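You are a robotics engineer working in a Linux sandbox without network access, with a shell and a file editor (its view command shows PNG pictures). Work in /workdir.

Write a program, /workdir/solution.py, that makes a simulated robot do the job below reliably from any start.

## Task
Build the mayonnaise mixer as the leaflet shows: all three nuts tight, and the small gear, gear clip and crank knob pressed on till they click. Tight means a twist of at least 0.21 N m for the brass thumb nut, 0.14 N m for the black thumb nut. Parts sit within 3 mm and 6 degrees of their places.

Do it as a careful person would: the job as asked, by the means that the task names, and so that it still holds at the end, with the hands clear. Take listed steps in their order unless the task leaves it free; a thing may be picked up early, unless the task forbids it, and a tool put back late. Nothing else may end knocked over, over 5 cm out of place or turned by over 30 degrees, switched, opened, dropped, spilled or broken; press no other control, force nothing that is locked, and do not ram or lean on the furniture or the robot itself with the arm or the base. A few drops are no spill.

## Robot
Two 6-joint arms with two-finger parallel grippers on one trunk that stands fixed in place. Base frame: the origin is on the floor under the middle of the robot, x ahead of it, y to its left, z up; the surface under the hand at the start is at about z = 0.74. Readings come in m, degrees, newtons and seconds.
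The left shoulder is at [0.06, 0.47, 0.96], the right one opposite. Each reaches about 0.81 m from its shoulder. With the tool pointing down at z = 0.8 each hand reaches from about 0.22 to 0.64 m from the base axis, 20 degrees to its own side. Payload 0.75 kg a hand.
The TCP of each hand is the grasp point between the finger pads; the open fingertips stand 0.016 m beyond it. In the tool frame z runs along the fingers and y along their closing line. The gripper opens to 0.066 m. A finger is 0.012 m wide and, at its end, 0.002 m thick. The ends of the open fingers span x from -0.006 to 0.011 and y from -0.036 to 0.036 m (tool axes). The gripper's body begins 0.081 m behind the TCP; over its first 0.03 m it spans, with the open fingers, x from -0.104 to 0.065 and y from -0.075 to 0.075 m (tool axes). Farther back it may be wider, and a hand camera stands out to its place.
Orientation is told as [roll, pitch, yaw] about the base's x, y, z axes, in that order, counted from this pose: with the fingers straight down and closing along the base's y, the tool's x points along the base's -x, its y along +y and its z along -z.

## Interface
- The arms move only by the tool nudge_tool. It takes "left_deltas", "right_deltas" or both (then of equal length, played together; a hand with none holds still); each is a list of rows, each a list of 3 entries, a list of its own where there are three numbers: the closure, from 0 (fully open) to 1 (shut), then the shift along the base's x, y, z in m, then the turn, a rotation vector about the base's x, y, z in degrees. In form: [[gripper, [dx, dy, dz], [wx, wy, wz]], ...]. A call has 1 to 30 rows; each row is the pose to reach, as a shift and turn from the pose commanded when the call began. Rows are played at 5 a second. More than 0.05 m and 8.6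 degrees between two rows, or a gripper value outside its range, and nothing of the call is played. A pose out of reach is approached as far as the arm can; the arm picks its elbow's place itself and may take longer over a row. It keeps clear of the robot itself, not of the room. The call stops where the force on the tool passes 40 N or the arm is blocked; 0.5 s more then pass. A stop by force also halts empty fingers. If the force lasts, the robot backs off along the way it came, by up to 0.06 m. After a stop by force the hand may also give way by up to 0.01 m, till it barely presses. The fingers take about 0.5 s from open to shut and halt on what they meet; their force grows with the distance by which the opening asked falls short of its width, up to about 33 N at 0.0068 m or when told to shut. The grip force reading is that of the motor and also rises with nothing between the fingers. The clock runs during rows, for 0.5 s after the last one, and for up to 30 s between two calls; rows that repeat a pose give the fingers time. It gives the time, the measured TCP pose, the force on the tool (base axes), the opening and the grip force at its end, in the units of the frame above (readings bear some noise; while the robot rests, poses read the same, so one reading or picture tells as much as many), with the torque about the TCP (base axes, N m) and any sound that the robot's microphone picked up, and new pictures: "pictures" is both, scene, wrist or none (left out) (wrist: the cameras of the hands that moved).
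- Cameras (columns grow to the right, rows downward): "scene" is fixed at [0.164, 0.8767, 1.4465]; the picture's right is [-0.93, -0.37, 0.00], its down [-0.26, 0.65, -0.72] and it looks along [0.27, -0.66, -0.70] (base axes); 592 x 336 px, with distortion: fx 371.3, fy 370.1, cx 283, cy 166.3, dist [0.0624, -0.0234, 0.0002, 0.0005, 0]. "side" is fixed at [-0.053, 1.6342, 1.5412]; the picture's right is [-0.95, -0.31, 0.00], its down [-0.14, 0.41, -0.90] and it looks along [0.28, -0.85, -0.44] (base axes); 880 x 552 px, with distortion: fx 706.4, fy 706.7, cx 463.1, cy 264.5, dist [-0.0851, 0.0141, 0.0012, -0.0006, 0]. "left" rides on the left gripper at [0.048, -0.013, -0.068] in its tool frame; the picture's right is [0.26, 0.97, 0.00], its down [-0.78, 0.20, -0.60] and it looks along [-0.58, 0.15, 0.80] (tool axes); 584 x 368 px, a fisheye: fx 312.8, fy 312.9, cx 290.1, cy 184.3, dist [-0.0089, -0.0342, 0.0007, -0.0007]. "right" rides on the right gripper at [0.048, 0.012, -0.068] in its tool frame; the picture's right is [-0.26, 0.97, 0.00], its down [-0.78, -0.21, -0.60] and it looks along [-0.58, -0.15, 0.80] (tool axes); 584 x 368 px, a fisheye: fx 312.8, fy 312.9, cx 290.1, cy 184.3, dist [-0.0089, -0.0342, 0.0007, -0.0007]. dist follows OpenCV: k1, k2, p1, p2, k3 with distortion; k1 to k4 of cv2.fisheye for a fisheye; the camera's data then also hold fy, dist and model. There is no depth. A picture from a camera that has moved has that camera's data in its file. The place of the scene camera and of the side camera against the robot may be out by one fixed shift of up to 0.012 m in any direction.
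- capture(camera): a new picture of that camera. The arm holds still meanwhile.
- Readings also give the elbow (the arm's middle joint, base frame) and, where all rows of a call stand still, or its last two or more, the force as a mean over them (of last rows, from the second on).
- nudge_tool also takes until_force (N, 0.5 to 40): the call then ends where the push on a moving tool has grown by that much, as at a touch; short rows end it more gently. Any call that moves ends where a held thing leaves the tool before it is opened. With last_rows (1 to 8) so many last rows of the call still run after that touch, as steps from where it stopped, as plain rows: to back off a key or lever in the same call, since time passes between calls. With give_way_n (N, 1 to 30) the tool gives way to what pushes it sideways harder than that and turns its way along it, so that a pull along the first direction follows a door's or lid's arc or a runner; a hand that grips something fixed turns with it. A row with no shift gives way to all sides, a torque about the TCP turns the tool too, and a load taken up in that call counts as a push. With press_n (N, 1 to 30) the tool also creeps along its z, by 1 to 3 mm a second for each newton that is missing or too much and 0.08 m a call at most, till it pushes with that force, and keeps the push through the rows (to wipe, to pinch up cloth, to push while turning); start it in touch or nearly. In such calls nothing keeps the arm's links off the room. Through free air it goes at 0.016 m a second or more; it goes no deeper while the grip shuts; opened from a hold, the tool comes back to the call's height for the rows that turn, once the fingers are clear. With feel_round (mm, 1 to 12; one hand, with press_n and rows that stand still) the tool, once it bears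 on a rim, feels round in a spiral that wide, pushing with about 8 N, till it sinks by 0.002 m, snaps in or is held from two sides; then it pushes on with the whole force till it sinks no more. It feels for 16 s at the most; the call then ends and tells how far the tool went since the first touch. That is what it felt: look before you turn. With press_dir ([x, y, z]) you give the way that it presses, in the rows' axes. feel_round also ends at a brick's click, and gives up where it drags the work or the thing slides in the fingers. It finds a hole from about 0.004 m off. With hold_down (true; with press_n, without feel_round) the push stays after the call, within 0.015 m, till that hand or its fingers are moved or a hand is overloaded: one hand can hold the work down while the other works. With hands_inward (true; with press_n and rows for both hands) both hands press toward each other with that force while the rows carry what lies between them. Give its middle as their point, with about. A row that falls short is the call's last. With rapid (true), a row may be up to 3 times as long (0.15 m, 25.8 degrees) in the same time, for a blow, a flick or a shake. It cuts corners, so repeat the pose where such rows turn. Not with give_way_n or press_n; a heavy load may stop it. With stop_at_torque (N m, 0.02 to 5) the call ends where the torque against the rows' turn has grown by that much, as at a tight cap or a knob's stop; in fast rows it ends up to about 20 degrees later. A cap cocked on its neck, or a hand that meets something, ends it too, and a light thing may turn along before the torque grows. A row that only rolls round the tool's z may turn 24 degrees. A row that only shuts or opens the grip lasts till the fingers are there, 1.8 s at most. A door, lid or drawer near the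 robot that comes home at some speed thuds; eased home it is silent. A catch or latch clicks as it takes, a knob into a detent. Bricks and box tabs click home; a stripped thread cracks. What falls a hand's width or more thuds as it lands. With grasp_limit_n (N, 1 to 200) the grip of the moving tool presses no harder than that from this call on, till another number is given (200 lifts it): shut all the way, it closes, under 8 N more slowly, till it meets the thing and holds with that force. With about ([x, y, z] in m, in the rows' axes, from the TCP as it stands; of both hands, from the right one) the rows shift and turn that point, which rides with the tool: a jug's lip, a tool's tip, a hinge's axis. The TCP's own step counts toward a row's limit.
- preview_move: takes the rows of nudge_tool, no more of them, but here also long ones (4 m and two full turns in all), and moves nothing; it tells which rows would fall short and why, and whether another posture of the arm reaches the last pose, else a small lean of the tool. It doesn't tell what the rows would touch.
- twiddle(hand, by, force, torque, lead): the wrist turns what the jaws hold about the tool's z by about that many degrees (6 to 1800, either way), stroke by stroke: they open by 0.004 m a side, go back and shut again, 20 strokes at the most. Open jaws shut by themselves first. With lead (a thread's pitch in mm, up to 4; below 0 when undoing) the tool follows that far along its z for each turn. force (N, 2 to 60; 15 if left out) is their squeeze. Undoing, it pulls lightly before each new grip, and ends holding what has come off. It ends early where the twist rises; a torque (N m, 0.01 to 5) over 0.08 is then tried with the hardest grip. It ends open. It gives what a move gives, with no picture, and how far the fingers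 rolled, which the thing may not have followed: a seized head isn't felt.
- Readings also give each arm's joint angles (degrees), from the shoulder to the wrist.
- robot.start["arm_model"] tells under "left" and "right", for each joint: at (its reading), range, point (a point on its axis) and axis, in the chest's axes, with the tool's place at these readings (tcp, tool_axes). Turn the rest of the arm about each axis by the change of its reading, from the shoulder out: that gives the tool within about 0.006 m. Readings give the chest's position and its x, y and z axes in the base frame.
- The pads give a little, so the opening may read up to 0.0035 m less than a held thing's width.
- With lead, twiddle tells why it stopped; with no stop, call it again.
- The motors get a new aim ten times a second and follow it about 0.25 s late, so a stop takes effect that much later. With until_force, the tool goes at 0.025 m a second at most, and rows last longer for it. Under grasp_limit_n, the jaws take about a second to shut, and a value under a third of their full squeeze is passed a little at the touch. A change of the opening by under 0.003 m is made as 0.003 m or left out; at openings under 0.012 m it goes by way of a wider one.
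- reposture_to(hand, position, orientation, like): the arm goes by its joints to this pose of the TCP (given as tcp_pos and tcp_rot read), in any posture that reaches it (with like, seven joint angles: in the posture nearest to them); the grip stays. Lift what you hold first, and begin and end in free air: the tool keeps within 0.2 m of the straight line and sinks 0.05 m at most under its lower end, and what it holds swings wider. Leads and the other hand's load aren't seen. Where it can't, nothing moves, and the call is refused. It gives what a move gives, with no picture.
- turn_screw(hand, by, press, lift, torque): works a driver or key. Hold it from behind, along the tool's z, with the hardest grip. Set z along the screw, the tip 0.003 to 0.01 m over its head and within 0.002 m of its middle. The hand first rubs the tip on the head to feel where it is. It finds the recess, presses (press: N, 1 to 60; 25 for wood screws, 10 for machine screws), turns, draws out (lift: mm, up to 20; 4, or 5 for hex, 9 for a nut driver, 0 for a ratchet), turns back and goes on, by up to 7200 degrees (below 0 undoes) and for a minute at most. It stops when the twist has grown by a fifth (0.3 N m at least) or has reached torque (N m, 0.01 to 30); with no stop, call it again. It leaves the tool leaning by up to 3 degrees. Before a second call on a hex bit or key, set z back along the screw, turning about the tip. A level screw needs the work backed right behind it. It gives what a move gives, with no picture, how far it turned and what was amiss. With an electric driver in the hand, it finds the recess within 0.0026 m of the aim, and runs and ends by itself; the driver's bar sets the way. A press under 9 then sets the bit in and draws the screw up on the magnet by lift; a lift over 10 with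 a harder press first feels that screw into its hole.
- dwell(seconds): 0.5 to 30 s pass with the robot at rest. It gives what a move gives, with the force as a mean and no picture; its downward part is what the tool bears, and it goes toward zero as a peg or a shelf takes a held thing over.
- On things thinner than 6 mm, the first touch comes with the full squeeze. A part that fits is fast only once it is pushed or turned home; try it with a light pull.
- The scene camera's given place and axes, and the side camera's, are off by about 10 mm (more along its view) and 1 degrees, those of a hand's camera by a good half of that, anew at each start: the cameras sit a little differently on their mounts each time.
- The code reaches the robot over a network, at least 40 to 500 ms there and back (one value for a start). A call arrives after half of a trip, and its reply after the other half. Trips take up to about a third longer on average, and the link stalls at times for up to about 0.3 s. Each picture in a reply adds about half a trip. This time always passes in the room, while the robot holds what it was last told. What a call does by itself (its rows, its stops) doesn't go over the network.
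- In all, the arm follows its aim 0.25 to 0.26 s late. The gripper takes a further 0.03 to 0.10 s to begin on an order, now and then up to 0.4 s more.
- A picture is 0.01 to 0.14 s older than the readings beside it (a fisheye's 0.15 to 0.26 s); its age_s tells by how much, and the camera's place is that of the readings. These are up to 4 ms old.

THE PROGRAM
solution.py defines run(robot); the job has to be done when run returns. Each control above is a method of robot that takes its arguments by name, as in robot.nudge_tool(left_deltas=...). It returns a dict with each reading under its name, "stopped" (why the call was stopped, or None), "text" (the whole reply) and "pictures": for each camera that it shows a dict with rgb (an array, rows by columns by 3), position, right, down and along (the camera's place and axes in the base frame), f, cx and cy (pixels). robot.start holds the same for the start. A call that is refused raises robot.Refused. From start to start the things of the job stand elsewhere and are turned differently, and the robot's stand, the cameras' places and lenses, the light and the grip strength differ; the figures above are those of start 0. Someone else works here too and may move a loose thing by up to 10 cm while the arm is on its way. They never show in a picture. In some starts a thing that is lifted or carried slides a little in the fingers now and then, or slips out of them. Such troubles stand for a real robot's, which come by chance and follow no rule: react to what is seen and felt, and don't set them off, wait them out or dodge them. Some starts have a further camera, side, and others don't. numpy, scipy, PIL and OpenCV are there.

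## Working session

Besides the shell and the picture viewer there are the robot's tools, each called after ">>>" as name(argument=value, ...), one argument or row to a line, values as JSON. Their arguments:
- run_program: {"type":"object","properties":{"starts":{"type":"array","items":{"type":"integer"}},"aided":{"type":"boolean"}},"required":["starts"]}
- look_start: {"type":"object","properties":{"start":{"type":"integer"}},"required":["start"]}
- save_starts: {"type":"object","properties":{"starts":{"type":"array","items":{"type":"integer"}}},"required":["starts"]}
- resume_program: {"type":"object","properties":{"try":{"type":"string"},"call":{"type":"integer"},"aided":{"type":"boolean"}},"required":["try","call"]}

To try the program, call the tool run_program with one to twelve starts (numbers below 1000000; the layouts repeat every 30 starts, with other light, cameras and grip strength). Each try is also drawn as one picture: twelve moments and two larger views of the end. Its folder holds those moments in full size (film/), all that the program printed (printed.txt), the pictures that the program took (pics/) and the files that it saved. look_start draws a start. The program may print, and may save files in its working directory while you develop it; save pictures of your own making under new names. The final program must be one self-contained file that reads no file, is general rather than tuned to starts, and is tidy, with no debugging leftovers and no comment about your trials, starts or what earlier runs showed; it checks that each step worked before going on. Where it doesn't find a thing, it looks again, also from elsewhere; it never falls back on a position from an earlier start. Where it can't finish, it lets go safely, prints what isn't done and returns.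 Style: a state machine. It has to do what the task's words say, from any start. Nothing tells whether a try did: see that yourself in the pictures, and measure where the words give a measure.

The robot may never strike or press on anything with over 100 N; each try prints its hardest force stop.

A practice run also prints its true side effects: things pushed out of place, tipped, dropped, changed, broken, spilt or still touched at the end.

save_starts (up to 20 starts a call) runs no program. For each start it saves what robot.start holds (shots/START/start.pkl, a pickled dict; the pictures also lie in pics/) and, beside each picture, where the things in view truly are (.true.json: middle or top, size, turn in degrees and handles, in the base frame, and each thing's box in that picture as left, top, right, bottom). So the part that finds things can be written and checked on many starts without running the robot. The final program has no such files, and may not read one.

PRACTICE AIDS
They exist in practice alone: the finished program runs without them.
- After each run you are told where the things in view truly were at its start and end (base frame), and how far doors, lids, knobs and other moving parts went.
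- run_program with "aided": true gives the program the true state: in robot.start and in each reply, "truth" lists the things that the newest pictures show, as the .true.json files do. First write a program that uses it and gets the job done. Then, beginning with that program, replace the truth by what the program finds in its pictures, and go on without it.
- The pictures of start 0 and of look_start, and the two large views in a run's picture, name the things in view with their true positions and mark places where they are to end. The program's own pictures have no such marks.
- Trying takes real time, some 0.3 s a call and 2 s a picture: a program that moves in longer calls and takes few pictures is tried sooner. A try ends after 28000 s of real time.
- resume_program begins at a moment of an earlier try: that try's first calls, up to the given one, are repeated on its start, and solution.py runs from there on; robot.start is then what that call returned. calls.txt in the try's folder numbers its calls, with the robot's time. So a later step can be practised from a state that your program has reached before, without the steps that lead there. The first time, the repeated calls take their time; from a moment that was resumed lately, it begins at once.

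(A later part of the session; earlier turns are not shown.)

>>> run_program(
  starts=[300,301,302,303,304,305,306,307,309,314,318,322],
  aided=true,
)

```text
start 300: the program crashed; ended at 0 s after 0 calls; force stops 0; side effects: none; picture: runs/034_start300/film.png
truly, at the start (base frame, m): mixer jar middle [0.525, 0.238, 0.789], turned -90.0 degrees; beater middle [0.336, 0.233, 0.808], turned 26.0 degrees; splash collar middle [0.545, 0.384, 0.759], turned -7.0 degrees; gear deck middle [0.504, -0.202, 0.785], turned -90.0 degrees; middle gear middle [0.506, -0.262, 0.757], turned 103.0 degrees; large gear middle [0.321, -0.149, 0.763], turned -94.0 degrees; oil dripper middle [0.439, 0.346, 0.778], turned 125.0 degrees; drip needle middle [0.434, 0.469, 0.746], turned 47.0 degrees; lemon dripper middle [0.387, 0.407, 0.778], turned -72.0 degrees; drip needle middle [0.417, 0.585, 0.746], turned 17.0 degrees; brass thumb nut middle [0.3, -0.275, 0.759], turned -39.0 degrees; brass thumb nut middle [0.489, -0.363, 0.75], turned 66.0 degrees; small gear middle [0.545, -0.124, 0.762], turned -90.0 degrees; gear clip middle [0.34, -0.017, 0.759], turned -90.0 degrees; black thumb nut middle [0.34, 0.048, 0.759], turned -90.0 degrees; crank knob middle [0.349, 0.092, 0.762], turned 117.0 degrees
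truly, at the end (base frame, m): mixer jar middle [0.525, 0.238, 0.789], turned -90.0 degrees; beater middle [0.336, 0.233, 0.808], turned 26.0 degrees; splash collar middle [0.545, 0.384, 0.759], turned -7.0 degrees; gear deck middle [0.504, -0.202, 0.785], turned -90.0 degrees; middle gear middle [0.506, -0.262, 0.757], turned 103.0 degrees; large gear middle [0.321, -0.149, 0.763], turned -94.0 degrees; oil dripper middle [0.439, 0.346, 0.778], turned 125.0 degrees; drip needle middle [0.434, 0.469, 0.746], turned 47.0 degrees; lemon dripper middle [0.387, 0.407, 0.778], turned -72.0 degrees; drip needle middle [0.417, 0.585, 0.746], turned 17.0 degrees; brass thumb nut middle [0.3, -0.275, 0.759], turned -39.0 degrees; brass thumb nut middle [0.489, -0.363, 0.75], turned 66.0 degrees; small gear middle [0.545, -0.124, 0.762], turned -90.0 degrees; gear clip middle [0.34, -0.017, 0.759], turned -90.0 degrees; black thumb nut middle [0.34, 0.048, 0.759], turned -90.0 degrees; crank knob middle [0.349, 0.092, 0.762], turned 117.0 degrees
Traceback (most recent call last):
  File "solution.py", line 2553, in run
    try: main(LOG)
         ~~~~^^^^^
  File "solution.py", line 2590, in main
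    note('TO DROP',[t.part.name for t in DROPS])
    ~~~~^^^^^^^^^^^^^^^^^^^^^^^^^^^^^^^^^^^^^^^^
  File "solution.py", line 2502, in note
    print(f'[{LOG.n} {LOG.t:.0f}s cpu{_tm.process_time():.0f}]' if LOG else '',*[round(float(x),2) if isinstance(x,(float,np.floating)) else x for x in a],file=_logf,flush=True)
    ~~~~~^^^^^^^^^^^^^^^^^^^^^^^^^^^^^^^^^^^^^^^^^^^^^^^^^^^^^^^^^^^^^^^^^^^^^^^^^^^^^^^^^^^^^^^^^^^^^^^^^^^^^^^^^^^^^^^^^^^^^^^^^^^^^^^^^^^^^^^^^^^^^^^^^^^^^^^^^^^^^^^^^^^^^^^^
TypeError: print() got an unexpected keyword argument 'file'

During handling of the above exception, another exception occurred:

Traceback (most recent call last):
  File "solution.py", line 2554, in run
    except Exception: note(_tb.format_exc()); print(_tb.format_exc()[-700:])
                      ~~~~^^^^^^^^^^^^^^^^^^
  File "solution.py", line 2502, in note
    print(f'[{LOG.n} {LOG.t:.0f}s cpu{_tm.process_time():.0f}]' if LOG else '',*[round(float(x),2) if isinstance(x,(float,np.floating)) else x for x in a],file=_logf,flush=True)
    ~~~~~^^^^^^^^^^^^^^^^^^^^^^^^^^^^^^^^^^^^^^^^^^^^^^^^^^^^^^^^^^^^^^^^^^^^^^^^^^^^^^^^^^^^^^^^^^^^^^^^^^^^^^^^^^^^^^^^^^^^^^^^^^^^^^^^^^^^^^^^^^^^^^^^^^^^^^^^^^^^^^^^^^^^^^^^
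TypeError: print() got an unexpected keyword argument 'file'

start 301: the program crashed; ended at 0 s after 0 calls; force stops 0; side effects: none; picture: runs/034_start301/film.png
truly, at the start (base frame, m): mixer jar middle [0.575, 0.138, 0.789], turned -90.0 degrees; beater middle [0.374, 0.113, 0.808], turned 111.0 degrees; splash collar middle [0.612, 0.306, 0.759], turned -25.0 degrees; gear deck middle [0.555, -0.302, 0.785], turned -90.0 degrees; middle gear middle [0.564, -0.35, 0.757], turned 147.0 degrees; large gear middle [0.399, -0.242, 0.763], turned -90.0 degrees; oil dripper middle [0.441, 0.34, 0.778], turned 109.0 degrees; drip needle middle [0.512, 0.317, 0.758], turned -53.0 degrees; lemon dripper middle [0.388, 0.252, 0.778], turned -123.0 degrees; drip needle middle [0.483, 0.201, 0.758], turned 136.0 degrees; brass thumb nut middle [0.354, -0.158, 0.759], turned 64.0 degrees; brass thumb nut middle [0.412, -0.443, 0.759], turned -180.0 degrees; small gear middle [0.595, -0.224, 0.762], turned -90.0 degrees; gear clip middle [0.39, -0.117, 0.759], turned -90.0 degrees; black thumb nut middle [0.39, -0.052, 0.759], turned -90.0 degrees; crank knob middle [0.39, 0.013, 0.781], turned -90.0 degrees
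truly, at the end (base frame, m): mixer jar middle [0.575, 0.138, 0.789], turned -90.0 degrees; beater middle [0.374, 0.113, 0.808], turned 111.0 degrees; splash collar middle [0.612, 0.306, 0.759], turned -25.0 degrees; gear deck middle [0.555, -0.302, 0.785], turned -90.0 degrees; middle gear middle [0.564, -0.35, 0.757], turned 147.0 degrees; large gear middle [0.399, -0.242, 0.763], turned -90.0 degrees; oil dripper middle [0.441, 0.34, 0.778], turned 109.0 degrees; drip needle middle [0.512, 0.317, 0.758], turned -53.0 degrees; lemon dripper middle [0.388, 0.252, 0.778], turned -123.0 degrees; drip needle middle [0.483, 0.201, 0.758], turned 136.0 degrees; brass thumb nut middle [0.354, -0.158, 0.759], turned 64.0 degrees; brass thumb nut middle [0.412, -0.443, 0.759], turned -180.0 degrees; small gear middle [0.595, -0.224, 0.762], turned -90.0 degrees; gear clip middle [0.39, -0.117, 0.759], turned -90.0 degrees; black thumb nut middle [0.39, -0.052, 0.759], turned -90.0 degrees; crank knob middle [0.39, 0.013, 0.781], turned -90.0 degrees
Traceback (most recent call last):
  File "solution.py", line 2553, in run
    try: main(LOG)
         ~~~~^^^^^
  File "solution.py", line 2590, in main
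    note('TO DROP',[t.part.name for t in DROPS])
    ~~~~^^^^^^^^^^^^^^^^^^^^^^^^^^^^^^^^^^^^^^^^
  File "solution.py", line 2502, in note
    print(f'[{LOG.n} {LOG.t:.0f}s cpu{_tm.process_time():.0f}]' if LOG else '',*[round(float(x),2) if isinstance(x,(float,np.floating)) else x for x in a],file=_logf,flush=True)
    ~~~~~^^^^^^^^^^^^^^^^^^^^^^^^^^^^^^^^^^^^^^^^^^^^^^^^^^^^^^^^^^^^^^^^^^^^^^^^^^^^^^^^^^^^^^^^^^^^^^^^^^^^^^^^^^^^^^^^^^^^^^^^^^^^^^^^^^^^^^^^^^^^^^^^^^^^^^^^^^^^^^^^^^^^^^^^
TypeError: print() got an unexpected keyword argument 'file'

During handling of the above exception, another exception occurred:

Traceback (most recent call last):
  File "solution.py", line 2554, in run
    except Exception: note(_tb.format_exc()); print(_tb.format_exc()[-700:])
                      ~~~~^^^^^^^^^^^^^^^^^^
  File "solution.py", line 2502, in note
    print(f'[{LOG.n} {LOG.t:.0f}s cpu{_tm.process_time():.0f}]' if LOG else '',*[round(float(x),2) if isinstance(x,(float,np.floating)) else x for x in a],file=_logf,flush=True)
    ~~~~~^^^^^^^^^^^^^^^^^^^^^^^^^^^^^^^^^^^^^^^^^^^^^^^^^^^^^^^^^^^^^^^^^^^^^^^^^^^^^^^^^^^^^^^^^^^^^^^^^^^^^^^^^^^^^^^^^^^^^^^^^^^^^^^^^^^^^^^^^^^^^^^^^^^^^^^^^^^^^^^^^^^^^^^^
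TypeError: print() got an unexpected keyword argument 'file'

start 302: the program crashed; ended at 0 s after 0 calls; force stops 0; side effects: none; picture: runs/034_start302/film.png
truly, at the start (base frame, m): mixer jar middle [0.532, 0.145, 0.789], turned 171.0 degrees; beater middle [0.38, 0.154, 0.808], turned -86.0 degrees; splash collar middle [0.626, 0.317, 0.757], turned 57.0 degrees; gear deck middle [0.555, -0.302, 0.785], turned -90.0 degrees; middle gear middle [0.584, -0.423, 0.757], turned 96.0 degrees; large gear middle [0.392, -0.343, 0.763], turned 83.0 degrees; oil dripper middle [0.482, 0.386, 0.766], turned -13.0 degrees; drip needle middle [0.482, 0.342, 0.757], turned 60.0 degrees; lemon dripper middle [0.416, 0.221, 0.778], turned 180.0 degrees; drip needle middle [0.381, 0.327, 0.758], turned 38.0 degrees; brass thumb nut middle [0.346, -0.146, 0.759], turned 95.0 degrees; brass thumb nut middle [0.349, -0.436, 0.759], turned 129.0 degrees; small gear middle [0.595, -0.224, 0.762], turned -90.0 degrees; gear clip middle [0.39, -0.117, 0.759], turned -90.0 degrees; black thumb nut middle [0.39, -0.052, 0.759], turned -90.0 degrees; crank knob middle [0.396, 0.076, 0.762], turned -6.0 degrees
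truly, at the end (base frame, m): mixer jar middle [0.532, 0.145, 0.789], turned 171.0 degrees; beater middle [0.38, 0.154, 0.808], turned -86.0 degrees; splash collar middle [0.626, 0.317, 0.757], turned 57.0 degrees; gear deck middle [0.555, -0.302, 0.785], turned -90.0 degrees; middle gear middle [0.584, -0.423, 0.757], turned 96.0 degrees; large gear middle [0.392, -0.343, 0.763], turned 83.0 degrees; oil dripper middle [0.482, 0.386, 0.766], turned -13.0 degrees; drip needle middle [0.482, 0.342, 0.757], turned 60.0 degrees; lemon dripper middle [0.416, 0.221, 0.778], turned 180.0 degrees; drip needle middle [0.381, 0.327, 0.758], turned 38.0 degrees; brass thumb nut middle [0.346, -0.146, 0.759], turned 95.0 degrees; brass thumb nut middle [0.349, -0.436, 0.759], turned 129.0 degrees; small gear middle [0.595, -0.224, 0.762], turned -90.0 degrees; gear clip middle [0.39, -0.117, 0.759], turned -90.0 degrees; black thumb nut middle [0.39, -0.052, 0.759], turned -90.0 degrees; crank knob middle [0.396, 0.076, 0.762], turned -6.0 degrees
Traceback (most recent call last):
  File "solution.py", line 2553, in run
    try: main(LOG)
         ~~~~^^^^^
  File "solution.py", line 2590, in main
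    note('TO DROP',[t.part.name for t in DROPS])
    ~~~~^^^^^^^^^^^^^^^^^^^^^^^^^^^^^^^^^^^^^^^^
  File "solution.py", line 2502, in note
    print(f'[{LOG.n} {LOG.t:.0f}s cpu{_tm.process_time():.0f}]' if LOG else '',*[round(float(x),2) if isinstance(x,(float,np.floating)) else x for x in a],file=_logf,flush=True)
    ~~~~~^^^^^^^^^^^^^^^^^^^^^^^^^^^^^^^^^^^^^^^^^^^^^^^^^^^^^^^^^^^^^^^^^^^^^^^^^^^^^^^^^^^^^^^^^^^^^^^^^^^^^^^^^^^^^^^^^^^^^^^^^^^^^^^^^^^^^^^^^^^^^^^^^^^^^^^^^^^^^^^^^^^^^^^^
TypeError: print() got an unexpected keyword argument 'file'

During handling of the above exception, another exception occurred:

Traceback (most recent call last):
  File "solution.py", line 2554, in run
    except Exception: note(_tb.format_exc()); print(_tb.format_exc()[-700:])
                      ~~~~^^^^^^^^^^^^^^^^^^
  File "solution.py", line 2502, in note
    print(f'[{LOG.n} {LOG.t:.0f}s cpu{_tm.process_time():.0f}]' if LOG else '',*[round(float(x),2) if isinstance(x,(float,np.floating)) else x for x in a],file=_logf,flush=True)
    ~~~~~^^^^^^^^^^^^^^^^^^^^^^^^^^^^^^^^^^^^^^^^^^^^^^^^^^^^^^^^^^^^^^^^^^^^^^^^^^^^^^^^^^^^^^^^^^^^^^^^^^^^^^^^^^^^^^^^^^^^^^^^^^^^^^^^^^^^^^^^^^^^^^^^^^^^^^^^^^^^^^^^^^^^^^^^
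TypeError: print() got an unexpected keyword argument 'file'

start 303: the program crashed; ended at 0 s after 0 calls; force stops 0; side effects: none; picture: runs/034_start303/film.png
truly, at the start (base frame, m): mixer jar middle [0.495, 0.182, 0.789], turned -6.0 degrees; beater middle [0.343, 0.159, 0.808], turned 159.0 degrees; splash collar middle [0.587, 0.34, 0.755], turned -80.0 degrees; gear deck middle [0.505, -0.302, 0.785], turned -90.0 degrees; middle gear middle [0.668, -0.434, 0.745], turned 31.0 degrees; large gear middle [0.349, -0.242, 0.763], turned -90.0 degrees; oil dripper middle [0.413, 0.408, 0.754], turned 10.0 degrees; drip needle middle [0.297, 0.279, 0.755], turned -116.0 degrees; lemon dripper middle [0.343, 0.365, 0.766], turned 131.0 degrees; drip needle middle [0.501, 0.392, 0.746], turned 41.0 degrees; brass thumb nut middle [0.299, -0.38, 0.759], turned -149.0 degrees; brass thumb nut middle [0.313, -0.163, 0.759], turned 83.0 degrees; small gear middle [0.545, -0.224, 0.762], turned -90.0 degrees; gear clip middle [0.356, -0.139, 0.759], turned 43.0 degrees; black thumb nut middle [0.34, -0.052, 0.759], turned -90.0 degrees; crank knob middle [0.376, 0.081, 0.762], turned -178.0 degrees
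truly, at the end (base frame, m): mixer jar middle [0.495, 0.182, 0.789], turned -6.0 degrees; beater middle [0.343, 0.159, 0.808], turned 159.0 degrees; splash collar middle [0.587, 0.34, 0.755], turned -80.0 degrees; gear deck middle [0.505, -0.302, 0.785], turned -90.0 degrees; middle gear middle [0.668, -0.434, 0.745], turned 31.0 degrees; large gear middle [0.349, -0.242, 0.763], turned -90.0 degrees; oil dripper middle [0.413, 0.408, 0.754], turned 10.0 degrees; drip needle middle [0.297, 0.279, 0.755], turned -116.0 degrees; lemon dripper middle [0.343, 0.365, 0.766], turned 131.0 degrees; drip needle middle [0.501, 0.392, 0.746], turned 41.0 degrees; brass thumb nut middle [0.299, -0.38, 0.759], turned -149.0 degrees; brass thumb nut middle [0.313, -0.163, 0.759], turned 83.0 degrees; small gear middle [0.545, -0.224, 0.762], turned -90.0 degrees; gear clip middle [0.356, -0.139, 0.759], turned 43.0 degrees; black thumb nut middle [0.34, -0.052, 0.759], turned -90.0 degrees; crank knob middle [0.376, 0.081, 0.762], turned -178.0 degrees
Traceback (most recent call last):
  File "solution.py", line 2553, in run
    try: main(LOG)
         ~~~~^^^^^
  File "solution.py", line 2590, in main
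    note('TO DROP',[t.part.name for t in DROPS])
    ~~~~^^^^^^^^^^^^^^^^^^^^^^^^^^^^^^^^^^^^^^^^
  File "solution.py", line 2502, in note
    print(f'[{LOG.n} {LOG.t:.0f}s cpu{_tm.process_time():.0f}]' if LOG else '',*[round(float(x),2) if isinstance(x,(float,np.floating)) else x for x in a],file=_logf,flush=True)
    ~~~~~^^^^^^^^^^^^^^^^^^^^^^^^^^^^^^^^^^^^^^^^^^^^^^^^^^^^^^^^^^^^^^^^^^^^^^^^^^^^^^^^^^^^^^^^^^^^^^^^^^^^^^^^^^^^^^^^^^^^^^^^^^^^^^^^^^^^^^^^^^^^^^^^^^^^^^^^^^^^^^^^^^^^^^^^
TypeError: print() got an unexpected keyword argument 'file'

During handling of the above exception, another exception occurred:

Traceback (most recent call last):
  File "solution.py", line 2554, in run
    except Exception: note(_tb.format_exc()); print(_tb.format_exc()[-700:])
                      ~~~~^^^^^^^^^^^^^^^^^^
  File "solution.py", line 2502, in note
    print(f'[{LOG.n} {LOG.t:.0f}s cpu{_tm.process_time():.0f}]' if LOG else '',*[round(float(x),2) if isinstance(x,(float,np.floating)) else x for x in a],file=_logf,flush=True)
    ~~~~~^^^^^^^^^^^^^^^^^^^^^^^^^^^^^^^^^^^^^^^^^^^^^^^^^^^^^^^^^^^^^^^^^^^^^^^^^^^^^^^^^^^^^^^^^^^^^^^^^^^^^^^^^^^^^^^^^^^^^^^^^^^^^^^^^^^^^^^^^^^^^^^^^^^^^^^^^^^^^^^^^^^^^^^^
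TypeError: print() got an unexpected keyword argument 'file'

start 304: the program crashed; ended at 0 s after 0 calls; force stops 0; side effects: none; picture: runs/034_start304/film.png
truly, at the start (base frame, m): mixer jar middle [0.575, 0.138, 0.789], turned -90.0 degrees; beater middle [0.436, 0.147, 0.808], turned -76.0 degrees; splash collar middle [0.619, 0.291, 0.759], turned 38.0 degrees; gear deck middle [0.554, -0.302, 0.785], turned -90.0 degrees; middle gear middle [0.648, -0.304, 0.757], turned 45.0 degrees; large gear middle [0.399, -0.242, 0.763], turned -90.0 degrees; oil dripper middle [0.481, 0.339, 0.778], turned -15.0 degrees; drip needle middle [0.358, 0.209, 0.758], turned -25.0 degrees; lemon dripper middle [0.388, 0.369, 0.766], turned 117.0 degrees; drip needle middle [0.365, 0.324, 0.758], turned -17.0 degrees; brass thumb nut middle [0.369, -0.318, 0.759], turned 17.0 degrees; brass thumb nut middle [0.518, -0.439, 0.759], turned 115.0 degrees; small gear middle [0.667, -0.155, 0.75], turned 16.0 degrees; gear clip middle [0.41, -0.093, 0.759], turned 75.0 degrees; black thumb nut middle [0.39, -0.052, 0.759], turned -90.0 degrees; crank knob middle [0.418, 0.023, 0.763], turned 16.0 degrees
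truly, at the end (base frame, m): mixer jar middle [0.575, 0.138, 0.789], turned -90.0 degrees; beater middle [0.436, 0.147, 0.808], turned -76.0 degrees; splash collar middle [0.619, 0.291, 0.759], turned 38.0 degrees; gear deck middle [0.554, -0.302, 0.785], turned -90.0 degrees; middle gear middle [0.648, -0.304, 0.757], turned 45.0 degrees; large gear middle [0.399, -0.242, 0.763], turned -90.0 degrees; oil dripper middle [0.481, 0.339, 0.778], turned -15.0 degrees; drip needle middle [0.358, 0.209, 0.758], turned -25.0 degrees; lemon dripper middle [0.388, 0.369, 0.766], turned 117.0 degrees; drip needle middle [0.365, 0.324, 0.758], turned -17.0 degrees; brass thumb nut middle [0.369, -0.318, 0.759], turned 17.0 degrees; brass thumb nut middle [0.518, -0.439, 0.759], turned 115.0 degrees; small gear middle [0.667, -0.155, 0.75], turned 16.0 degrees; gear clip middle [0.41, -0.093, 0.759], turned 75.0 degrees; black thumb nut middle [0.39, -0.052, 0.759], turned -90.0 degrees; crank knob middle [0.418, 0.023, 0.763], turned 16.0 degrees
Traceback (most recent call last):
  File "solution.py", line 2553, in run
    try: main(LOG)
         ~~~~^^^^^
  File "solution.py", line 2590, in main
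    note('TO DROP',[t.part.name for t in DROPS])
    ~~~~^^^^^^^^^^^^^^^^^^^^^^^^^^^^^^^^^^^^^^^^
  File "solution.py", line 2502, in note
    print(f'[{LOG.n} {LOG.t:.0f}s cpu{_tm.process_time():.0f}]' if LOG else '',*[round(float(x),2) if isinstance(x,(float,np.floating)) else x for x in a],file=_logf,flush=True)
    ~~~~~^^^^^^^^^^^^^^^^^^^^^^^^^^^^^^^^^^^^^^^^^^^^^^^^^^^^^^^^^^^^^^^^^^^^^^^^^^^^^^^^^^^^^^^^^^^^^^^^^^^^^^^^^^^^^^^^^^^^^^^^^^^^^^^^^^^^^^^^^^^^^^^^^^^^^^^^^^^^^^^^^^^^^^^^
TypeError: print() got an unexpected keyword argument 'file'

During handling of the above exception, another exception occurred:

Traceback (most recent call last):
  File "solution.py", line 2554, in run
    except Exception: note(_tb.format_exc()); print(_tb.format_exc()[-700:])
                      ~~~~^^^^^^^^^^^^^^^^^^
  File "solution.py", line 2502, in note
    print(f'[{LOG.n} {LOG.t:.0f}s cpu{_tm.process_time():.0f}]' if LOG else '',*[round(float(x),2) if isinstance(x,(float,np.floating)) else x for x in a],file=_logf,flush=True)
    ~~~~~^^^^^^^^^^^^^^^^^^^^^^^^^^^^^^^^^^^^^^^^^^^^^^^^^^^^^^^^^^^^^^^^^^^^^^^^^^^^^^^^^^^^^^^^^^^^^^^^^^^^^^^^^^^^^^^^^^^^^^^^^^^^^^^^^^^^^^^^^^^^^^^^^^^^^^^^^^^^^^^^^^^^^^^^
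TypeError: print() got an unexpected keyword argument 'file'

start 305: the program crashed; ended at 0 s after 0 calls; force stops 0; side effects: none; picture: runs/034_start305/film.png
truly, at the start (base frame, m): mixer jar middle [0.525, 0.088, 0.789], turned -90.0 degrees; beater middle [0.385, 0.078, 0.808], turned -90.0 degrees; splash collar middle [0.56, 0.225, 0.759], turned -89.0 degrees; gear deck middle [0.505, -0.352, 0.785], turned -90.0 degrees; middle gear middle [0.561, -0.513, 0.753], turned -67.0 degrees; large gear middle [0.349, -0.292, 0.763], turned -90.0 degrees; oil dripper middle [0.41, 0.173, 0.779], turned -90.0 degrees; drip needle middle [0.31, 0.155, 0.758], turned -145.0 degrees; lemon dripper middle [0.417, 0.32, 0.766], turned -17.0 degrees; drip needle middle [0.606, 0.4, 0.746], turned 98.0 degrees; brass thumb nut middle [0.47, -0.485, 0.759], turned -143.0 degrees; brass thumb nut middle [0.415, -0.51, 0.753], turned -7.0 degrees; small gear middle [0.613, -0.145, 0.75], turned 156.0 degrees; gear clip middle [0.34, -0.167, 0.759], turned -90.0 degrees; black thumb nut middle [0.339, -0.069, 0.759], turned 109.0 degrees; crank knob middle [0.351, 0.012, 0.763], turned 70.0 degrees
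truly, at the end (base frame, m): mixer jar middle [0.525, 0.088, 0.789], turned -90.0 degrees; beater middle [0.385, 0.078, 0.808], turned -90.0 degrees; splash collar middle [0.56, 0.225, 0.759], turned -89.0 degrees; gear deck middle [0.505, -0.352, 0.785], turned -90.0 degrees; middle gear middle [0.561, -0.513, 0.753], turned -67.0 degrees; large gear middle [0.349, -0.292, 0.763], turned -90.0 degrees; oil dripper middle [0.41, 0.173, 0.779], turned -90.0 degrees; drip needle middle [0.31, 0.155, 0.758], turned -145.0 degrees; lemon dripper middle [0.417, 0.32, 0.766], turned -17.0 degrees; drip needle middle [0.606, 0.4, 0.746], turned 98.0 degrees; brass thumb nut middle [0.47, -0.485, 0.759], turned -143.0 degrees; brass thumb nut middle [0.415, -0.51, 0.753], turned -7.0 degrees; small gear middle [0.613, -0.145, 0.75], turned 156.0 degrees; gear clip middle [0.34, -0.167, 0.759], turned -90.0 degrees; black thumb nut middle [0.339, -0.069, 0.759], turned 109.0 degrees; crank knob middle [0.351, 0.012, 0.763], turned 70.0 degrees
Traceback (most recent call last):
  File "solution.py", line 2553, in run
    try: main(LOG)
         ~~~~^^^^^
  File "solution.py", line 2590, in main
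    note('TO DROP',[t.part.name for t in DROPS])
    ~~~~^^^^^^^^^^^^^^^^^^^^^^^^^^^^^^^^^^^^^^^^
  File "solution.py", line 2502, in note
    print(f'[{LOG.n} {LOG.t:.0f}s cpu{_tm.process_time():.0f}]' if LOG else '',*[round(float(x),2) if isinstance(x,(float,np.floating)) else x for x in a],file=_logf,flush=True)
    ~~~~~^^^^^^^^^^^^^^^^^^^^^^^^^^^^^^^^^^^^^^^^^^^^^^^^^^^^^^^^^^^^^^^^^^^^^^^^^^^^^^^^^^^^^^^^^^^^^^^^^^^^^^^^^^^^^^^^^^^^^^^^^^^^^^^^^^^^^^^^^^^^^^^^^^^^^^^^^^^^^^^^^^^^^^^^
TypeError: print() got an unexpected keyword argument 'file'

During handling of the above exception, another exception occurred:

Traceback (most recent call last):
  File "solution.py", line 2554, in run
    except Exception: note(_tb.format_exc()); print(_tb.format_exc()[-700:])
                      ~~~~^^^^^^^^^^^^^^^^^^
  File "solution.py", line 2502, in note
    print(f'[{LOG.n} {LOG.t:.0f}s cpu{_tm.process_time():.0f}]' if LOG else '',*[round(float(x),2) if isinstance(x,(float,np.floating)) else x for x in a],file=_logf,flush=True)
    ~~~~~^^^^^^^^^^^^^^^^^^^^^^^^^^^^^^^^^^^^^^^^^^^^^^^^^^^^^^^^^^^^^^^^^^^^^^^^^^^^^^^^^^^^^^^^^^^^^^^^^^^^^^^^^^^^^^^^^^^^^^^^^^^^^^^^^^^^^^^^^^^^^^^^^^^^^^^^^^^^^^^^^^^^^^^^
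TypeError: print() got an unexpected keyword argument 'file'

start 306: the program crashed; ended at 0 s after 0 calls; force stops 0; side effects: none; picture: runs/034_start306/film.png
truly, at the start (base frame, m): mixer jar middle [0.525, 0.088, 0.789], turned -90.0 degrees; beater middle [0.337, 0.089, 0.808], turned 65.0 degrees; splash collar middle [0.549, 0.226, 0.759], turned 86.0 degrees; gear deck middle [0.504, -0.352, 0.785], turned -90.0 degrees; middle gear middle [0.721, -0.383, 0.745], turned -5.0 degrees; large gear middle [0.334, -0.264, 0.763], turned -1.0 degrees; oil dripper middle [0.312, 0.232, 0.778], turned -36.0 degrees; drip needle middle [0.38, 0.206, 0.758], turned 162.0 degrees; lemon dripper middle [0.333, 0.284, 0.778], turned 87.0 degrees; drip needle middle [0.314, 0.165, 0.758], turned -118.0 degrees; brass thumb nut middle [0.334, -0.432, 0.759], turned -92.0 degrees; brass thumb nut middle [0.356, -0.511, 0.753], turned -67.0 degrees; small gear middle [0.624, -0.365, 0.75], turned -25.0 degrees; gear clip middle [0.367, -0.155, 0.759], turned -157.0 degrees; black thumb nut middle [0.34, -0.102, 0.759], turned -90.0 degrees; crank knob middle [0.34, -0.037, 0.781], turned -90.0 degrees
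truly, at the end (base frame, m): mixer jar middle [0.525, 0.088, 0.789], turned -90.0 degrees; beater middle [0.337, 0.089, 0.808], turned 65.0 degrees; splash collar middle [0.549, 0.226, 0.759], turned 86.0 degrees; gear deck middle [0.504, -0.352, 0.785], turned -90.0 degrees; middle gear middle [0.721, -0.383, 0.745], turned -5.0 degrees; large gear middle [0.334, -0.264, 0.763], turned -1.0 degrees; oil dripper middle [0.312, 0.232, 0.778], turned -36.0 degrees; drip needle middle [0.38, 0.206, 0.758], turned 162.0 degrees; lemon dripper middle [0.333, 0.284, 0.778], turned 87.0 degrees; drip needle middle [0.314, 0.165, 0.758], turned -118.0 degrees; brass thumb nut middle [0.334, -0.432, 0.759], turned -92.0 degrees; brass thumb nut middle [0.356, -0.511, 0.753], turned -67.0 degrees; small gear middle [0.624, -0.365, 0.75], turned -25.0 degrees; gear clip middle [0.367, -0.155, 0.759], turned -157.0 degrees; black thumb nut middle [0.34, -0.102, 0.759], turned -90.0 degrees; crank knob middle [0.34, -0.037, 0.781], turned -90.0 degrees
Traceback (most recent call last):
  File "solution.py", line 2553, in run
    try: main(LOG)
         ~~~~^^^^^
  File "solution.py", line 2590, in main
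    note('TO DROP',[t.part.name for t in DROPS])
    ~~~~^^^^^^^^^^^^^^^^^^^^^^^^^^^^^^^^^^^^^^^^
  File "solution.py", line 2502, in note
    print(f'[{LOG.n} {LOG.t:.0f}s cpu{_tm.process_time():.0f}]' if LOG else '',*[round(float(x),2) if isinstance(x,(float,np.floating)) else x for x in a],file=_logf,flush=True)
    ~~~~~^^^^^^^^^^^^^^^^^^^^^^^^^^^^^^^^^^^^^^^^^^^^^^^^^^^^^^^^^^^^^^^^^^^^^^^^^^^^^^^^^^^^^^^^^^^^^^^^^^^^^^^^^^^^^^^^^^^^^^^^^^^^^^^^^^^^^^^^^^^^^^^^^^^^^^^^^^^^^^^^^^^^^^^^
TypeError: print() got an unexpected keyword argument 'file'

During handling of the above exception, another exception occurred:

Traceback (most recent call last):
  File "solution.py", line 2554, in run
    except Exception: note(_tb.format_exc()); print(_tb.format_exc()[-700:])
                      ~~~~^^^^^^^^^^^^^^^^^^
  File "solution.py", line 2502, in note
    print(f'[{LOG.n} {LOG.t:.0f}s cpu{_tm.process_time():.0f}]' if LOG else '',*[round(float(x),2) if isinstance(x,(float,np.floating)) else x for x in a],file=_logf,flush=True)
    ~~~~~^^^^^^^^^^^^^^^^^^^^^^^^^^^^^^^^^^^^^^^^^^^^^^^^^^^^^^^^^^^^^^^^^^^^^^^^^^^^^^^^^^^^^^^^^^^^^^^^^^^^^^^^^^^^^^^^^^^^^^^^^^^^^^^^^^^^^^^^^^^^^^^^^^^^^^^^^^^^^^^^^^^^^^^^
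TypeError: print() got an unexpected keyword argument 'file'

start 307: the program crashed; ended at 0 s after 0 calls; force stops 0; side effects: none; picture: runs/034_start307/film.png
truly, at the start (base frame, m): mixer jar middle [0.575, 0.188, 0.789], turned -90.0 degrees; beater middle [0.375, 0.151, 0.808], turned -66.0 degrees; splash collar middle [0.56, 0.316, 0.759], turned 1.0 degrees; gear deck middle [0.555, -0.252, 0.785], turned -90.0 degrees; middle gear middle [0.611, -0.304, 0.757], turned 99.0 degrees; large gear middle [0.42, -0.194, 0.763], turned 0.0 degrees; oil dripper middle [0.46, 0.422, 0.766], turned -148.0 degrees; drip needle middle [0.466, 0.285, 0.758], turned -113.0 degrees; lemon dripper middle [0.421, 0.271, 0.778], turned 75.0 degrees; drip needle middle [0.347, 0.4, 0.754], turned 20.0 degrees; brass thumb nut middle [0.346, -0.084, 0.759], turned -53.0 degrees; brass thumb nut middle [0.367, -0.412, 0.75], turned 159.0 degrees; small gear middle [0.595, -0.174, 0.762], turned -90.0 degrees; gear clip middle [0.413, -0.089, 0.759], turned 5.0 degrees; black thumb nut middle [0.407, -0.041, 0.759], turned -150.0 degrees; crank knob middle [0.407, 0.075, 0.762], turned 148.0 degrees
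truly, at the end (base frame, m): mixer jar middle [0.575, 0.188, 0.789], turned -90.0 degrees; beater middle [0.375, 0.151, 0.808], turned -66.0 degrees; splash collar middle [0.56, 0.316, 0.759], turned 1.0 degrees; gear deck middle [0.555, -0.252, 0.785], turned -90.0 degrees; middle gear middle [0.611, -0.304, 0.757], turned 99.0 degrees; large gear middle [0.42, -0.194, 0.763], turned 0.0 degrees; oil dripper middle [0.46, 0.422, 0.766], turned -148.0 degrees; drip needle middle [0.466, 0.285, 0.758], turned -113.0 degrees; lemon dripper middle [0.421, 0.271, 0.778], turned 75.0 degrees; drip needle middle [0.347, 0.4, 0.754], turned 20.0 degrees; brass thumb nut middle [0.346, -0.084, 0.759], turned -53.0 degrees; brass thumb nut middle [0.367, -0.412, 0.75], turned 159.0 degrees; small gear middle [0.595, -0.174, 0.762], turned -90.0 degrees; gear clip middle [0.413, -0.089, 0.759], turned 5.0 degrees; black thumb nut middle [0.407, -0.041, 0.759], turned -150.0 degrees; crank knob middle [0.407, 0.075, 0.762], turned 148.0 degrees
Traceback (most recent call last):
  File "solution.py", line 2553, in run
    try: main(LOG)
         ~~~~^^^^^
  File "solution.py", line 2590, in main
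    note('TO DROP',[t.part.name for t in DROPS])
    ~~~~^^^^^^^^^^^^^^^^^^^^^^^^^^^^^^^^^^^^^^^^
  File "solution.py", line 2502, in note
    print(f'[{LOG.n} {LOG.t:.0f}s cpu{_tm.process_time():.0f}]' if LOG else '',*[round(float(x),2) if isinstance(x,(float,np.floating)) else x for x in a],file=_logf,flush=True)
    ~~~~~^^^^^^^^^^^^^^^^^^^^^^^^^^^^^^^^^^^^^^^^^^^^^^^^^^^^^^^^^^^^^^^^^^^^^^^^^^^^^^^^^^^^^^^^^^^^^^^^^^^^^^^^^^^^^^^^^^^^^^^^^^^^^^^^^^^^^^^^^^^^^^^^^^^^^^^^^^^^^^^^^^^^^^^^
TypeError: print() got an unexpected keyword argument 'file'

During handling of the above exception, another exception occurred:

Traceback (most recent call last):
  File "solution.py", line 2554, in run
    except Exception: note(_tb.format_exc()); print(_tb.format_exc()[-700:])
                      ~~~~^^^^^^^^^^^^^^^^^^
  File "solution.py", line 2502, in note
    print(f'[{LOG.n} {LOG.t:.0f}s cpu{_tm.process_time():.0f}]' if LOG else '',*[round(float(x),2) if isinstance(x,(float,np.floating)) else x for x in a],file=_logf,flush=True)
    ~~~~~^^^^^^^^^^^^^^^^^^^^^^^^^^^^^^^^^^^^^^^^^^^^^^^^^^^^^^^^^^^^^^^^^^^^^^^^^^^^^^^^^^^^^^^^^^^^^^^^^^^^^^^^^^^^^^^^^^^^^^^^^^^^^^^^^^^^^^^^^^^^^^^^^^^^^^^^^^^^^^^^^^^^^^^^
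TypeError: print() got an unexpected keyword argument 'file'

start 309: the program crashed; ended at 0 s after 0 calls; force stops 0; side effects: none; picture: runs/034_start309/film.png
truly, at the start (base frame, m): mixer jar middle [0.525, 0.038, 0.789], turned -90.0 degrees; beater middle [0.341, 0.022, 0.808], turned 164.0 degrees; splash collar middle [0.538, 0.23, 0.759], turned 103.0 degrees; gear deck middle [0.505, -0.402, 0.785], turned -90.0 degrees; middle gear middle [0.594, -0.556, 0.754], turned -46.0 degrees; large gear middle [0.349, -0.342, 0.763], turned -90.0 degrees; oil dripper middle [0.312, 0.267, 0.766], turned 20.0 degrees; drip needle middle [0.378, 0.116, 0.758], turned 18.0 degrees; lemon dripper middle [0.364, 0.244, 0.778], turned -116.0 degrees; drip needle middle [0.32, 0.095, 0.758], turned 166.0 degrees; brass thumb nut middle [0.419, -0.549, 0.759], turned -32.0 degrees; brass thumb nut middle [0.359, -0.543, 0.759], turned 19.0 degrees; small gear middle [0.545, -0.324, 0.762], turned -90.0 degrees; gear clip middle [0.36, -0.051, 0.759], turned 114.0 degrees; black thumb nut middle [0.35, -0.134, 0.759], turned 8.0 degrees; crank knob middle [0.34, -0.087, 0.781], turned -90.0 degrees
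truly, at the end (base frame, m): mixer jar middle [0.525, 0.038, 0.789], turned -90.0 degrees; beater middle [0.341, 0.022, 0.808], turned 164.0 degrees; splash collar middle [0.538, 0.23, 0.759], turned 103.0 degrees; gear deck middle [0.505, -0.402, 0.785], turned -90.0 degrees; middle gear middle [0.594, -0.556, 0.754], turned -46.0 degrees; large gear middle [0.349, -0.342, 0.763], turned -90.0 degrees; oil dripper middle [0.312, 0.267, 0.766], turned 20.0 degrees; drip needle middle [0.378, 0.116, 0.758], turned 18.0 degrees; lemon dripper middle [0.364, 0.244, 0.778], turned -116.0 degrees; drip needle middle [0.32, 0.095, 0.758], turned 166.0 degrees; brass thumb nut middle [0.419, -0.549, 0.759], turned -32.0 degrees; brass thumb nut middle [0.359, -0.543, 0.759], turned 19.0 degrees; small gear middle [0.545, -0.324, 0.762], turned -90.0 degrees; gear clip middle [0.36, -0.051, 0.759], turned 114.0 degrees; black thumb nut middle [0.35, -0.134, 0.759], turned 8.0 degrees; crank knob middle [0.34, -0.087, 0.781], turned -90.0 degrees
Traceback (most recent call last):
  File "solution.py", line 2553, in run
    try: main(LOG)
         ~~~~^^^^^
  File "solution.py", line 2590, in main
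    note('TO DROP',[t.part.name for t in DROPS])
    ~~~~^^^^^^^^^^^^^^^^^^^^^^^^^^^^^^^^^^^^^^^^
  File "solution.py", line 2502, in note
    print(f'[{LOG.n} {LOG.t:.0f}s cpu{_tm.process_time():.0f}]' if LOG else '',*[round(float(x),2) if isinstance(x,(float,np.floating)) else x for x in a],file=_logf,flush=True)
    ~~~~~^^^^^^^^^^^^^^^^^^^^^^^^^^^^^^^^^^^^^^^^^^^^^^^^^^^^^^^^^^^^^^^^^^^^^^^^^^^^^^^^^^^^^^^^^^^^^^^^^^^^^^^^^^^^^^^^^^^^^^^^^^^^^^^^^^^^^^^^^^^^^^^^^^^^^^^^^^^^^^^^^^^^^^^^
TypeError: print() got an unexpected keyword argument 'file'

During handling of the above exception, another exception occurred:

Traceback (most recent call last):
  File "solution.py", line 2554, in run
    except Exception: note(_tb.format_exc()); print(_tb.format_exc()[-700:])
                      ~~~~^^^^^^^^^^^^^^^^^^
  File "solution.py", line 2502, in note
    print(f'[{LOG.n} {LOG.t:.0f}s cpu{_tm.process_time():.0f}]' if LOG else '',*[round(float(x),2) if isinstance(x,(float,np.floating)) else x for x in a],file=_logf,flush=True)
    ~~~~~^^^^^^^^^^^^^^^^^^^^^^^^^^^^^^^^^^^^^^^^^^^^^^^^^^^^^^^^^^^^^^^^^^^^^^^^^^^^^^^^^^^^^^^^^^^^^^^^^^^^^^^^^^^^^^^^^^^^^^^^^^^^^^^^^^^^^^^^^^^^^^^^^^^^^^^^^^^^^^^^^^^^^^^^
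TypeError: print() got an unexpected keyword argument 'file'

start 314: the program crashed; ended at 0 s after 0 calls; force stops 0; side effects: none; picture: runs/034_start314/film.png
truly, at the start (base frame, m): mixer jar middle [0.525, 0.188, 0.789], turned -90.0 degrees; beater middle [0.361, 0.176, 0.808], turned 163.0 degrees; splash collar middle [0.542, 0.402, 0.758], turned 120.0 degrees; gear deck middle [0.505, -0.252, 0.785], turned -90.0 degrees; middle gear middle [0.599, -0.377, 0.755], turned 48.0 degrees; large gear middle [0.352, -0.173, 0.763], turned 99.0 degrees; oil dripper middle [0.519, 0.286, 0.778], turned 180.0 degrees; drip needle middle [0.315, 0.308, 0.758], turned 20.0 degrees; lemon dripper middle [0.315, 0.352, 0.778], turned 156.0 degrees; drip needle middle [0.351, 0.253, 0.758], turned 140.0 degrees; brass thumb nut middle [0.319, -0.355, 0.759], turned -176.0 degrees; brass thumb nut middle [0.427, -0.41, 0.754], turned -26.0 degrees; small gear middle [0.636, -0.273, 0.75], turned 172.0 degrees; gear clip middle [0.34, -0.067, 0.759], turned -90.0 degrees; black thumb nut middle [0.357, -0.023, 0.759], turned -159.0 degrees; crank knob middle [0.358, 0.087, 0.763], turned -83.0 degrees
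truly, at the end (base frame, m): mixer jar middle [0.525, 0.188, 0.789], turned -90.0 degrees; beater middle [0.361, 0.176, 0.808], turned 163.0 degrees; splash collar middle [0.542, 0.402, 0.758], turned 120.0 degrees; gear deck middle [0.505, -0.252, 0.785], turned -90.0 degrees; middle gear middle [0.599, -0.377, 0.755], turned 48.0 degrees; large gear middle [0.352, -0.173, 0.763], turned 99.0 degrees; oil dripper middle [0.519, 0.286, 0.778], turned 180.0 degrees; drip needle middle [0.315, 0.308, 0.758], turned 20.0 degrees; lemon dripper middle [0.315, 0.352, 0.778], turned 156.0 degrees; drip needle middle [0.351, 0.253, 0.758], turned 140.0 degrees; brass thumb nut middle [0.319, -0.355, 0.759], turned -176.0 degrees; brass thumb nut middle [0.427, -0.41, 0.754], turned -26.0 degrees; small gear middle [0.636, -0.273, 0.75], turned 172.0 degrees; gear clip middle [0.34, -0.067, 0.759], turned -90.0 degrees; black thumb nut middle [0.357, -0.023, 0.759], turned -159.0 degrees; crank knob middle [0.358, 0.087, 0.763], turned -83.0 degrees
Traceback (most recent call last):
  File "solution.py", line 2553, in run
    try: main(LOG)
         ~~~~^^^^^
  File "solution.py", line 2590, in main
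    note('TO DROP',[t.part.name for t in DROPS])
    ~~~~^^^^^^^^^^^^^^^^^^^^^^^^^^^^^^^^^^^^^^^^
  File "solution.py", line 2502, in note
    print(f'[{LOG.n} {LOG.t:.0f}s cpu{_tm.process_time():.0f}]' if LOG else '',*[round(float(x),2) if isinstance(x,(float,np.floating)) else x for x in a],file=_logf,flush=True)
    ~~~~~^^^^^^^^^^^^^^^^^^^^^^^^^^^^^^^^^^^^^^^^^^^^^^^^^^^^^^^^^^^^^^^^^^^^^^^^^^^^^^^^^^^^^^^^^^^^^^^^^^^^^^^^^^^^^^^^^^^^^^^^^^^^^^^^^^^^^^^^^^^^^^^^^^^^^^^^^^^^^^^^^^^^^^^^
TypeError: print() got an unexpected keyword argument 'file'

During handling of the above exception, another exception occurred:

Traceback (most recent call last):
  File "solution.py", line 2554, in run
    except Exception: note(_tb.format_exc()); print(_tb.format_exc()[-700:])
                      ~~~~^^^^^^^^^^^^^^^^^^
  File "solution.py", line 2502, in note
    print(f'[{LOG.n} {LOG.t:.0f}s cpu{_tm.process_time():.0f}]' if LOG else '',*[round(float(x),2) if isinstance(x,(float,np.floating)) else x for x in a],file=_logf,flush=True)
    ~~~~~^^^^^^^^^^^^^^^^^^^^^^^^^^^^^^^^^^^^^^^^^^^^^^^^^^^^^^^^^^^^^^^^^^^^^^^^^^^^^^^^^^^^^^^^^^^^^^^^^^^^^^^^^^^^^^^^^^^^^^^^^^^^^^^^^^^^^^^^^^^^^^^^^^^^^^^^^^^^^^^^^^^^^^^^
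TypeError: print() got an unexpected keyword argument 'file'

start 318: the program crashed; ended at 0 s after 0 calls; force stops 0; side effects: none; picture: runs/034_start318/film.png
truly, at the start (base frame, m): mixer jar middle [0.575, 0.188, 0.789], turned -90.0 degrees; beater middle [0.375, 0.135, 0.808], turned 43.0 degrees; splash collar middle [0.549, 0.336, 0.759], turned 92.0 degrees; gear deck middle [0.555, -0.252, 0.785], turned -90.0 degrees; middle gear middle [0.603, -0.381, 0.757], turned 48.0 degrees; large gear middle [0.399, -0.192, 0.763], turned -90.0 degrees; oil dripper middle [0.355, 0.249, 0.778], turned -76.0 degrees; drip needle middle [0.376, 0.406, 0.753], turned 113.0 degrees; lemon dripper middle [0.434, 0.388, 0.778], turned -64.0 degrees; drip needle middle [0.41, 0.335, 0.758], turned 25.0 degrees; brass thumb nut middle [0.41, -0.28, 0.759], turned 34.0 degrees; brass thumb nut middle [0.354, -0.297, 0.759], turned -114.0 degrees; small gear middle [0.595, -0.174, 0.762], turned -90.0 degrees; gear clip middle [0.39, -0.067, 0.759], turned -90.0 degrees; black thumb nut middle [0.39, -0.002, 0.759], turned -90.0 degrees; crank knob middle [0.39, 0.063, 0.781], turned -90.0 degrees
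truly, at the end (base frame, m): mixer jar middle [0.575, 0.188, 0.789], turned -90.0 degrees; beater middle [0.375, 0.135, 0.808], turned 43.0 degrees; splash collar middle [0.549, 0.336, 0.759], turned 92.0 degrees; gear deck middle [0.555, -0.252, 0.785], turned -90.0 degrees; middle gear middle [0.603, -0.381, 0.757], turned 48.0 degrees; large gear middle [0.399, -0.192, 0.763], turned -90.0 degrees; oil dripper middle [0.355, 0.249, 0.778], turned -76.0 degrees; drip needle middle [0.376, 0.406, 0.753], turned 113.0 degrees; lemon dripper middle [0.434, 0.388, 0.778], turned -64.0 degrees; drip needle middle [0.41, 0.335, 0.758], turned 25.0 degrees; brass thumb nut middle [0.41, -0.28, 0.759], turned 34.0 degrees; brass thumb nut middle [0.354, -0.297, 0.759], turned -114.0 degrees; small gear middle [0.595, -0.174, 0.762], turned -90.0 degrees; gear clip middle [0.39, -0.067, 0.759], turned -90.0 degrees; black thumb nut middle [0.39, -0.002, 0.759], turned -90.0 degrees; crank knob middle [0.39, 0.063, 0.781], turned -90.0 degrees
Traceback (most recent call last):
  File "solution.py", line 2553, in run
    try: main(LOG)
         ~~~~^^^^^
  File "solution.py", line 2590, in main
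    note('TO DROP',[t.part.name for t in DROPS])
    ~~~~^^^^^^^^^^^^^^^^^^^^^^^^^^^^^^^^^^^^^^^^
  File "solution.py", line 2502, in note
    print(f'[{LOG.n} {LOG.t:.0f}s cpu{_tm.process_time():.0f}]' if LOG else '',*[round(float(x),2) if isinstance(x,(float,np.floating)) else x for x in a],file=_logf,flush=True)
    ~~~~~^^^^^^^^^^^^^^^^^^^^^^^^^^^^^^^^^^^^^^^^^^^^^^^^^^^^^^^^^^^^^^^^^^^^^^^^^^^^^^^^^^^^^^^^^^^^^^^^^^^^^^^^^^^^^^^^^^^^^^^^^^^^^^^^^^^^^^^^^^^^^^^^^^^^^^^^^^^^^^^^^^^^^^^^
TypeError: print() got an unexpected keyword argument 'file'

During handling of the above exception, another exception occurred:

Traceback (most recent call last):
  File "solution.py", line 2554, in run
    except Exception: note(_tb.format_exc()); print(_tb.format_exc()[-700:])
                      ~~~~^^^^^^^^^^^^^^^^^^
  File "solution.py", line 2502, in note
    print(f'[{LOG.n} {LOG.t:.0f}s cpu{_tm.process_time():.0f}]' if LOG else '',*[round(float(x),2) if isinstance(x,(float,np.floating)) else x for x in a],file=_logf,flush=True)
    ~~~~~^^^^^^^^^^^^^^^^^^^^^^^^^^^^^^^^^^^^^^^^^^^^^^^^^^^^^^^^^^^^^^^^^^^^^^^^^^^^^^^^^^^^^^^^^^^^^^^^^^^^^^^^^^^^^^^^^^^^^^^^^^^^^^^^^^^^^^^^^^^^^^^^^^^^^^^^^^^^^^^^^^^^^^^^
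TypeError: print() got an unexpected keyword argument 'file'

start 322: the program crashed; ended at 0 s after 0 calls; force stops 0; side effects: none; picture: runs/034_start322/film.png
truly, at the start (base frame, m): mixer jar middle [0.558, 0.109, 0.789], turned -27.0 degrees; beater middle [0.385, 0.078, 0.808], turned -90.0 degrees; splash collar middle [0.524, 0.328, 0.754], turned -61.0 degrees; gear deck middle [0.505, -0.352, 0.785], turned -90.0 degrees; middle gear middle [0.55, -0.475, 0.757], turned 67.0 degrees; large gear middle [0.349, -0.292, 0.763], turned -90.0 degrees; oil dripper middle [0.409, 0.327, 0.766], turned 78.0 degrees; drip needle middle [0.356, 0.232, 0.758], turned 122.0 degrees; lemon dripper middle [0.42, 0.148, 0.778], turned -34.0 degrees; drip needle middle [0.304, 0.147, 0.757], turned 144.0 degrees; brass thumb nut middle [0.281, -0.397, 0.754], turned -88.0 degrees; brass thumb nut middle [0.356, -0.51, 0.753], turned 63.0 degrees; small gear middle [0.545, -0.274, 0.762], turned -90.0 degrees; gear clip middle [0.34, -0.167, 0.759], turned -90.0 degrees; black thumb nut middle [0.337, -0.087, 0.759], turned -87.0 degrees; crank knob middle [0.334, -0.015, 0.763], turned 124.0 degrees
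truly, at the end (base frame, m): mixer jar middle [0.558, 0.109, 0.789], turned -27.0 degrees; beater middle [0.385, 0.078, 0.808], turned -90.0 degrees; splash collar middle [0.524, 0.328, 0.754], turned -61.0 degrees; gear deck middle [0.505, -0.352, 0.785], turned -90.0 degrees; middle gear middle [0.55, -0.475, 0.757], turned 67.0 degrees; large gear middle [0.349, -0.292, 0.763], turned -90.0 degrees; oil dripper middle [0.409, 0.327, 0.766], turned 78.0 degrees; drip needle middle [0.356, 0.232, 0.758], turned 122.0 degrees; lemon dripper middle [0.42, 0.148, 0.778], turned -34.0 degrees; drip needle middle [0.304, 0.147, 0.757], turned 144.0 degrees; brass thumb nut middle [0.281, -0.397, 0.754], turned -88.0 degrees; brass thumb nut middle [0.356, -0.51, 0.753], turned 63.0 degrees; small gear middle [0.545, -0.274, 0.762], turned -90.0 degrees; gear clip middle [0.34, -0.167, 0.759], turned -90.0 degrees; black thumb nut middle [0.337, -0.087, 0.759], turned -87.0 degrees; crank knob middle [0.334, -0.015, 0.763], turned 124.0 degrees
Traceback (most recent call last):
  File "solution.py", line 2553, in run
    try: main(LOG)
         ~~~~^^^^^
  File "solution.py", line 2590, in main
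    note('TO DROP',[t.part.name for t in DROPS])
    ~~~~^^^^^^^^^^^^^^^^^^^^^^^^^^^^^^^^^^^^^^^^
  File "solution.py", line 2502, in note
    print(f'[{LOG.n} {LOG.t:.0f}s cpu{_tm.process_time():.0f}]' if LOG else '',*[round(float(x),2) if isinstance(x,(float,np.floating)) else x for x in a],file=_logf,flush=True)
    ~~~~~^^^^^^^^^^^^^^^^^^^^^^^^^^^^^^^^^^^^^^^^^^^^^^^^^^^^^^^^^^^^^^^^^^^^^^^^^^^^^^^^^^^^^^^^^^^^^^^^^^^^^^^^^^^^^^^^^^^^^^^^^^^^^^^^^^^^^^^^^^^^^^^^^^^^^^^^^^^^^^^^^^^^^^^^
TypeError: print() got an unexpected keyword argument 'file'

During handling of the above exception, another exception occurred:

Traceback (most recent call last):
  File "solution.py", line 2554, in run
    except Exception: note(_tb.format_exc()); print(_tb.format_exc()[-700:])
                      ~~~~^^^^^^^^^^^^^^^^^^
  File "solution.py", line 2502, in note
    print(f'[{LOG.n} {LOG.t:.0f}s cpu{_tm.process_time():.0f}]' if LOG else '',*[round(float(x),2) if isinstance(x,(float,np.floating)) else x for x in a],file=_logf,flush=True)
    ~~~~~^^^^^^^^^^^^^^^^^^^^^^^^^^^^^^^^^^^^^^^^^^^^^^^^^^^^^^^^^^^^^^^^^^^^^^^^^^^^^^^^^^^^^^^^^^^^^^^^^^^^^^^^^^^^^^^^^^^^^^^^^^^^^^^^^^^^^^^^^^^^^^^^^^^^^^^^^^^^^^^^^^^^^^^^
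TypeError: print() got an unexpected keyword argument 'file'
```

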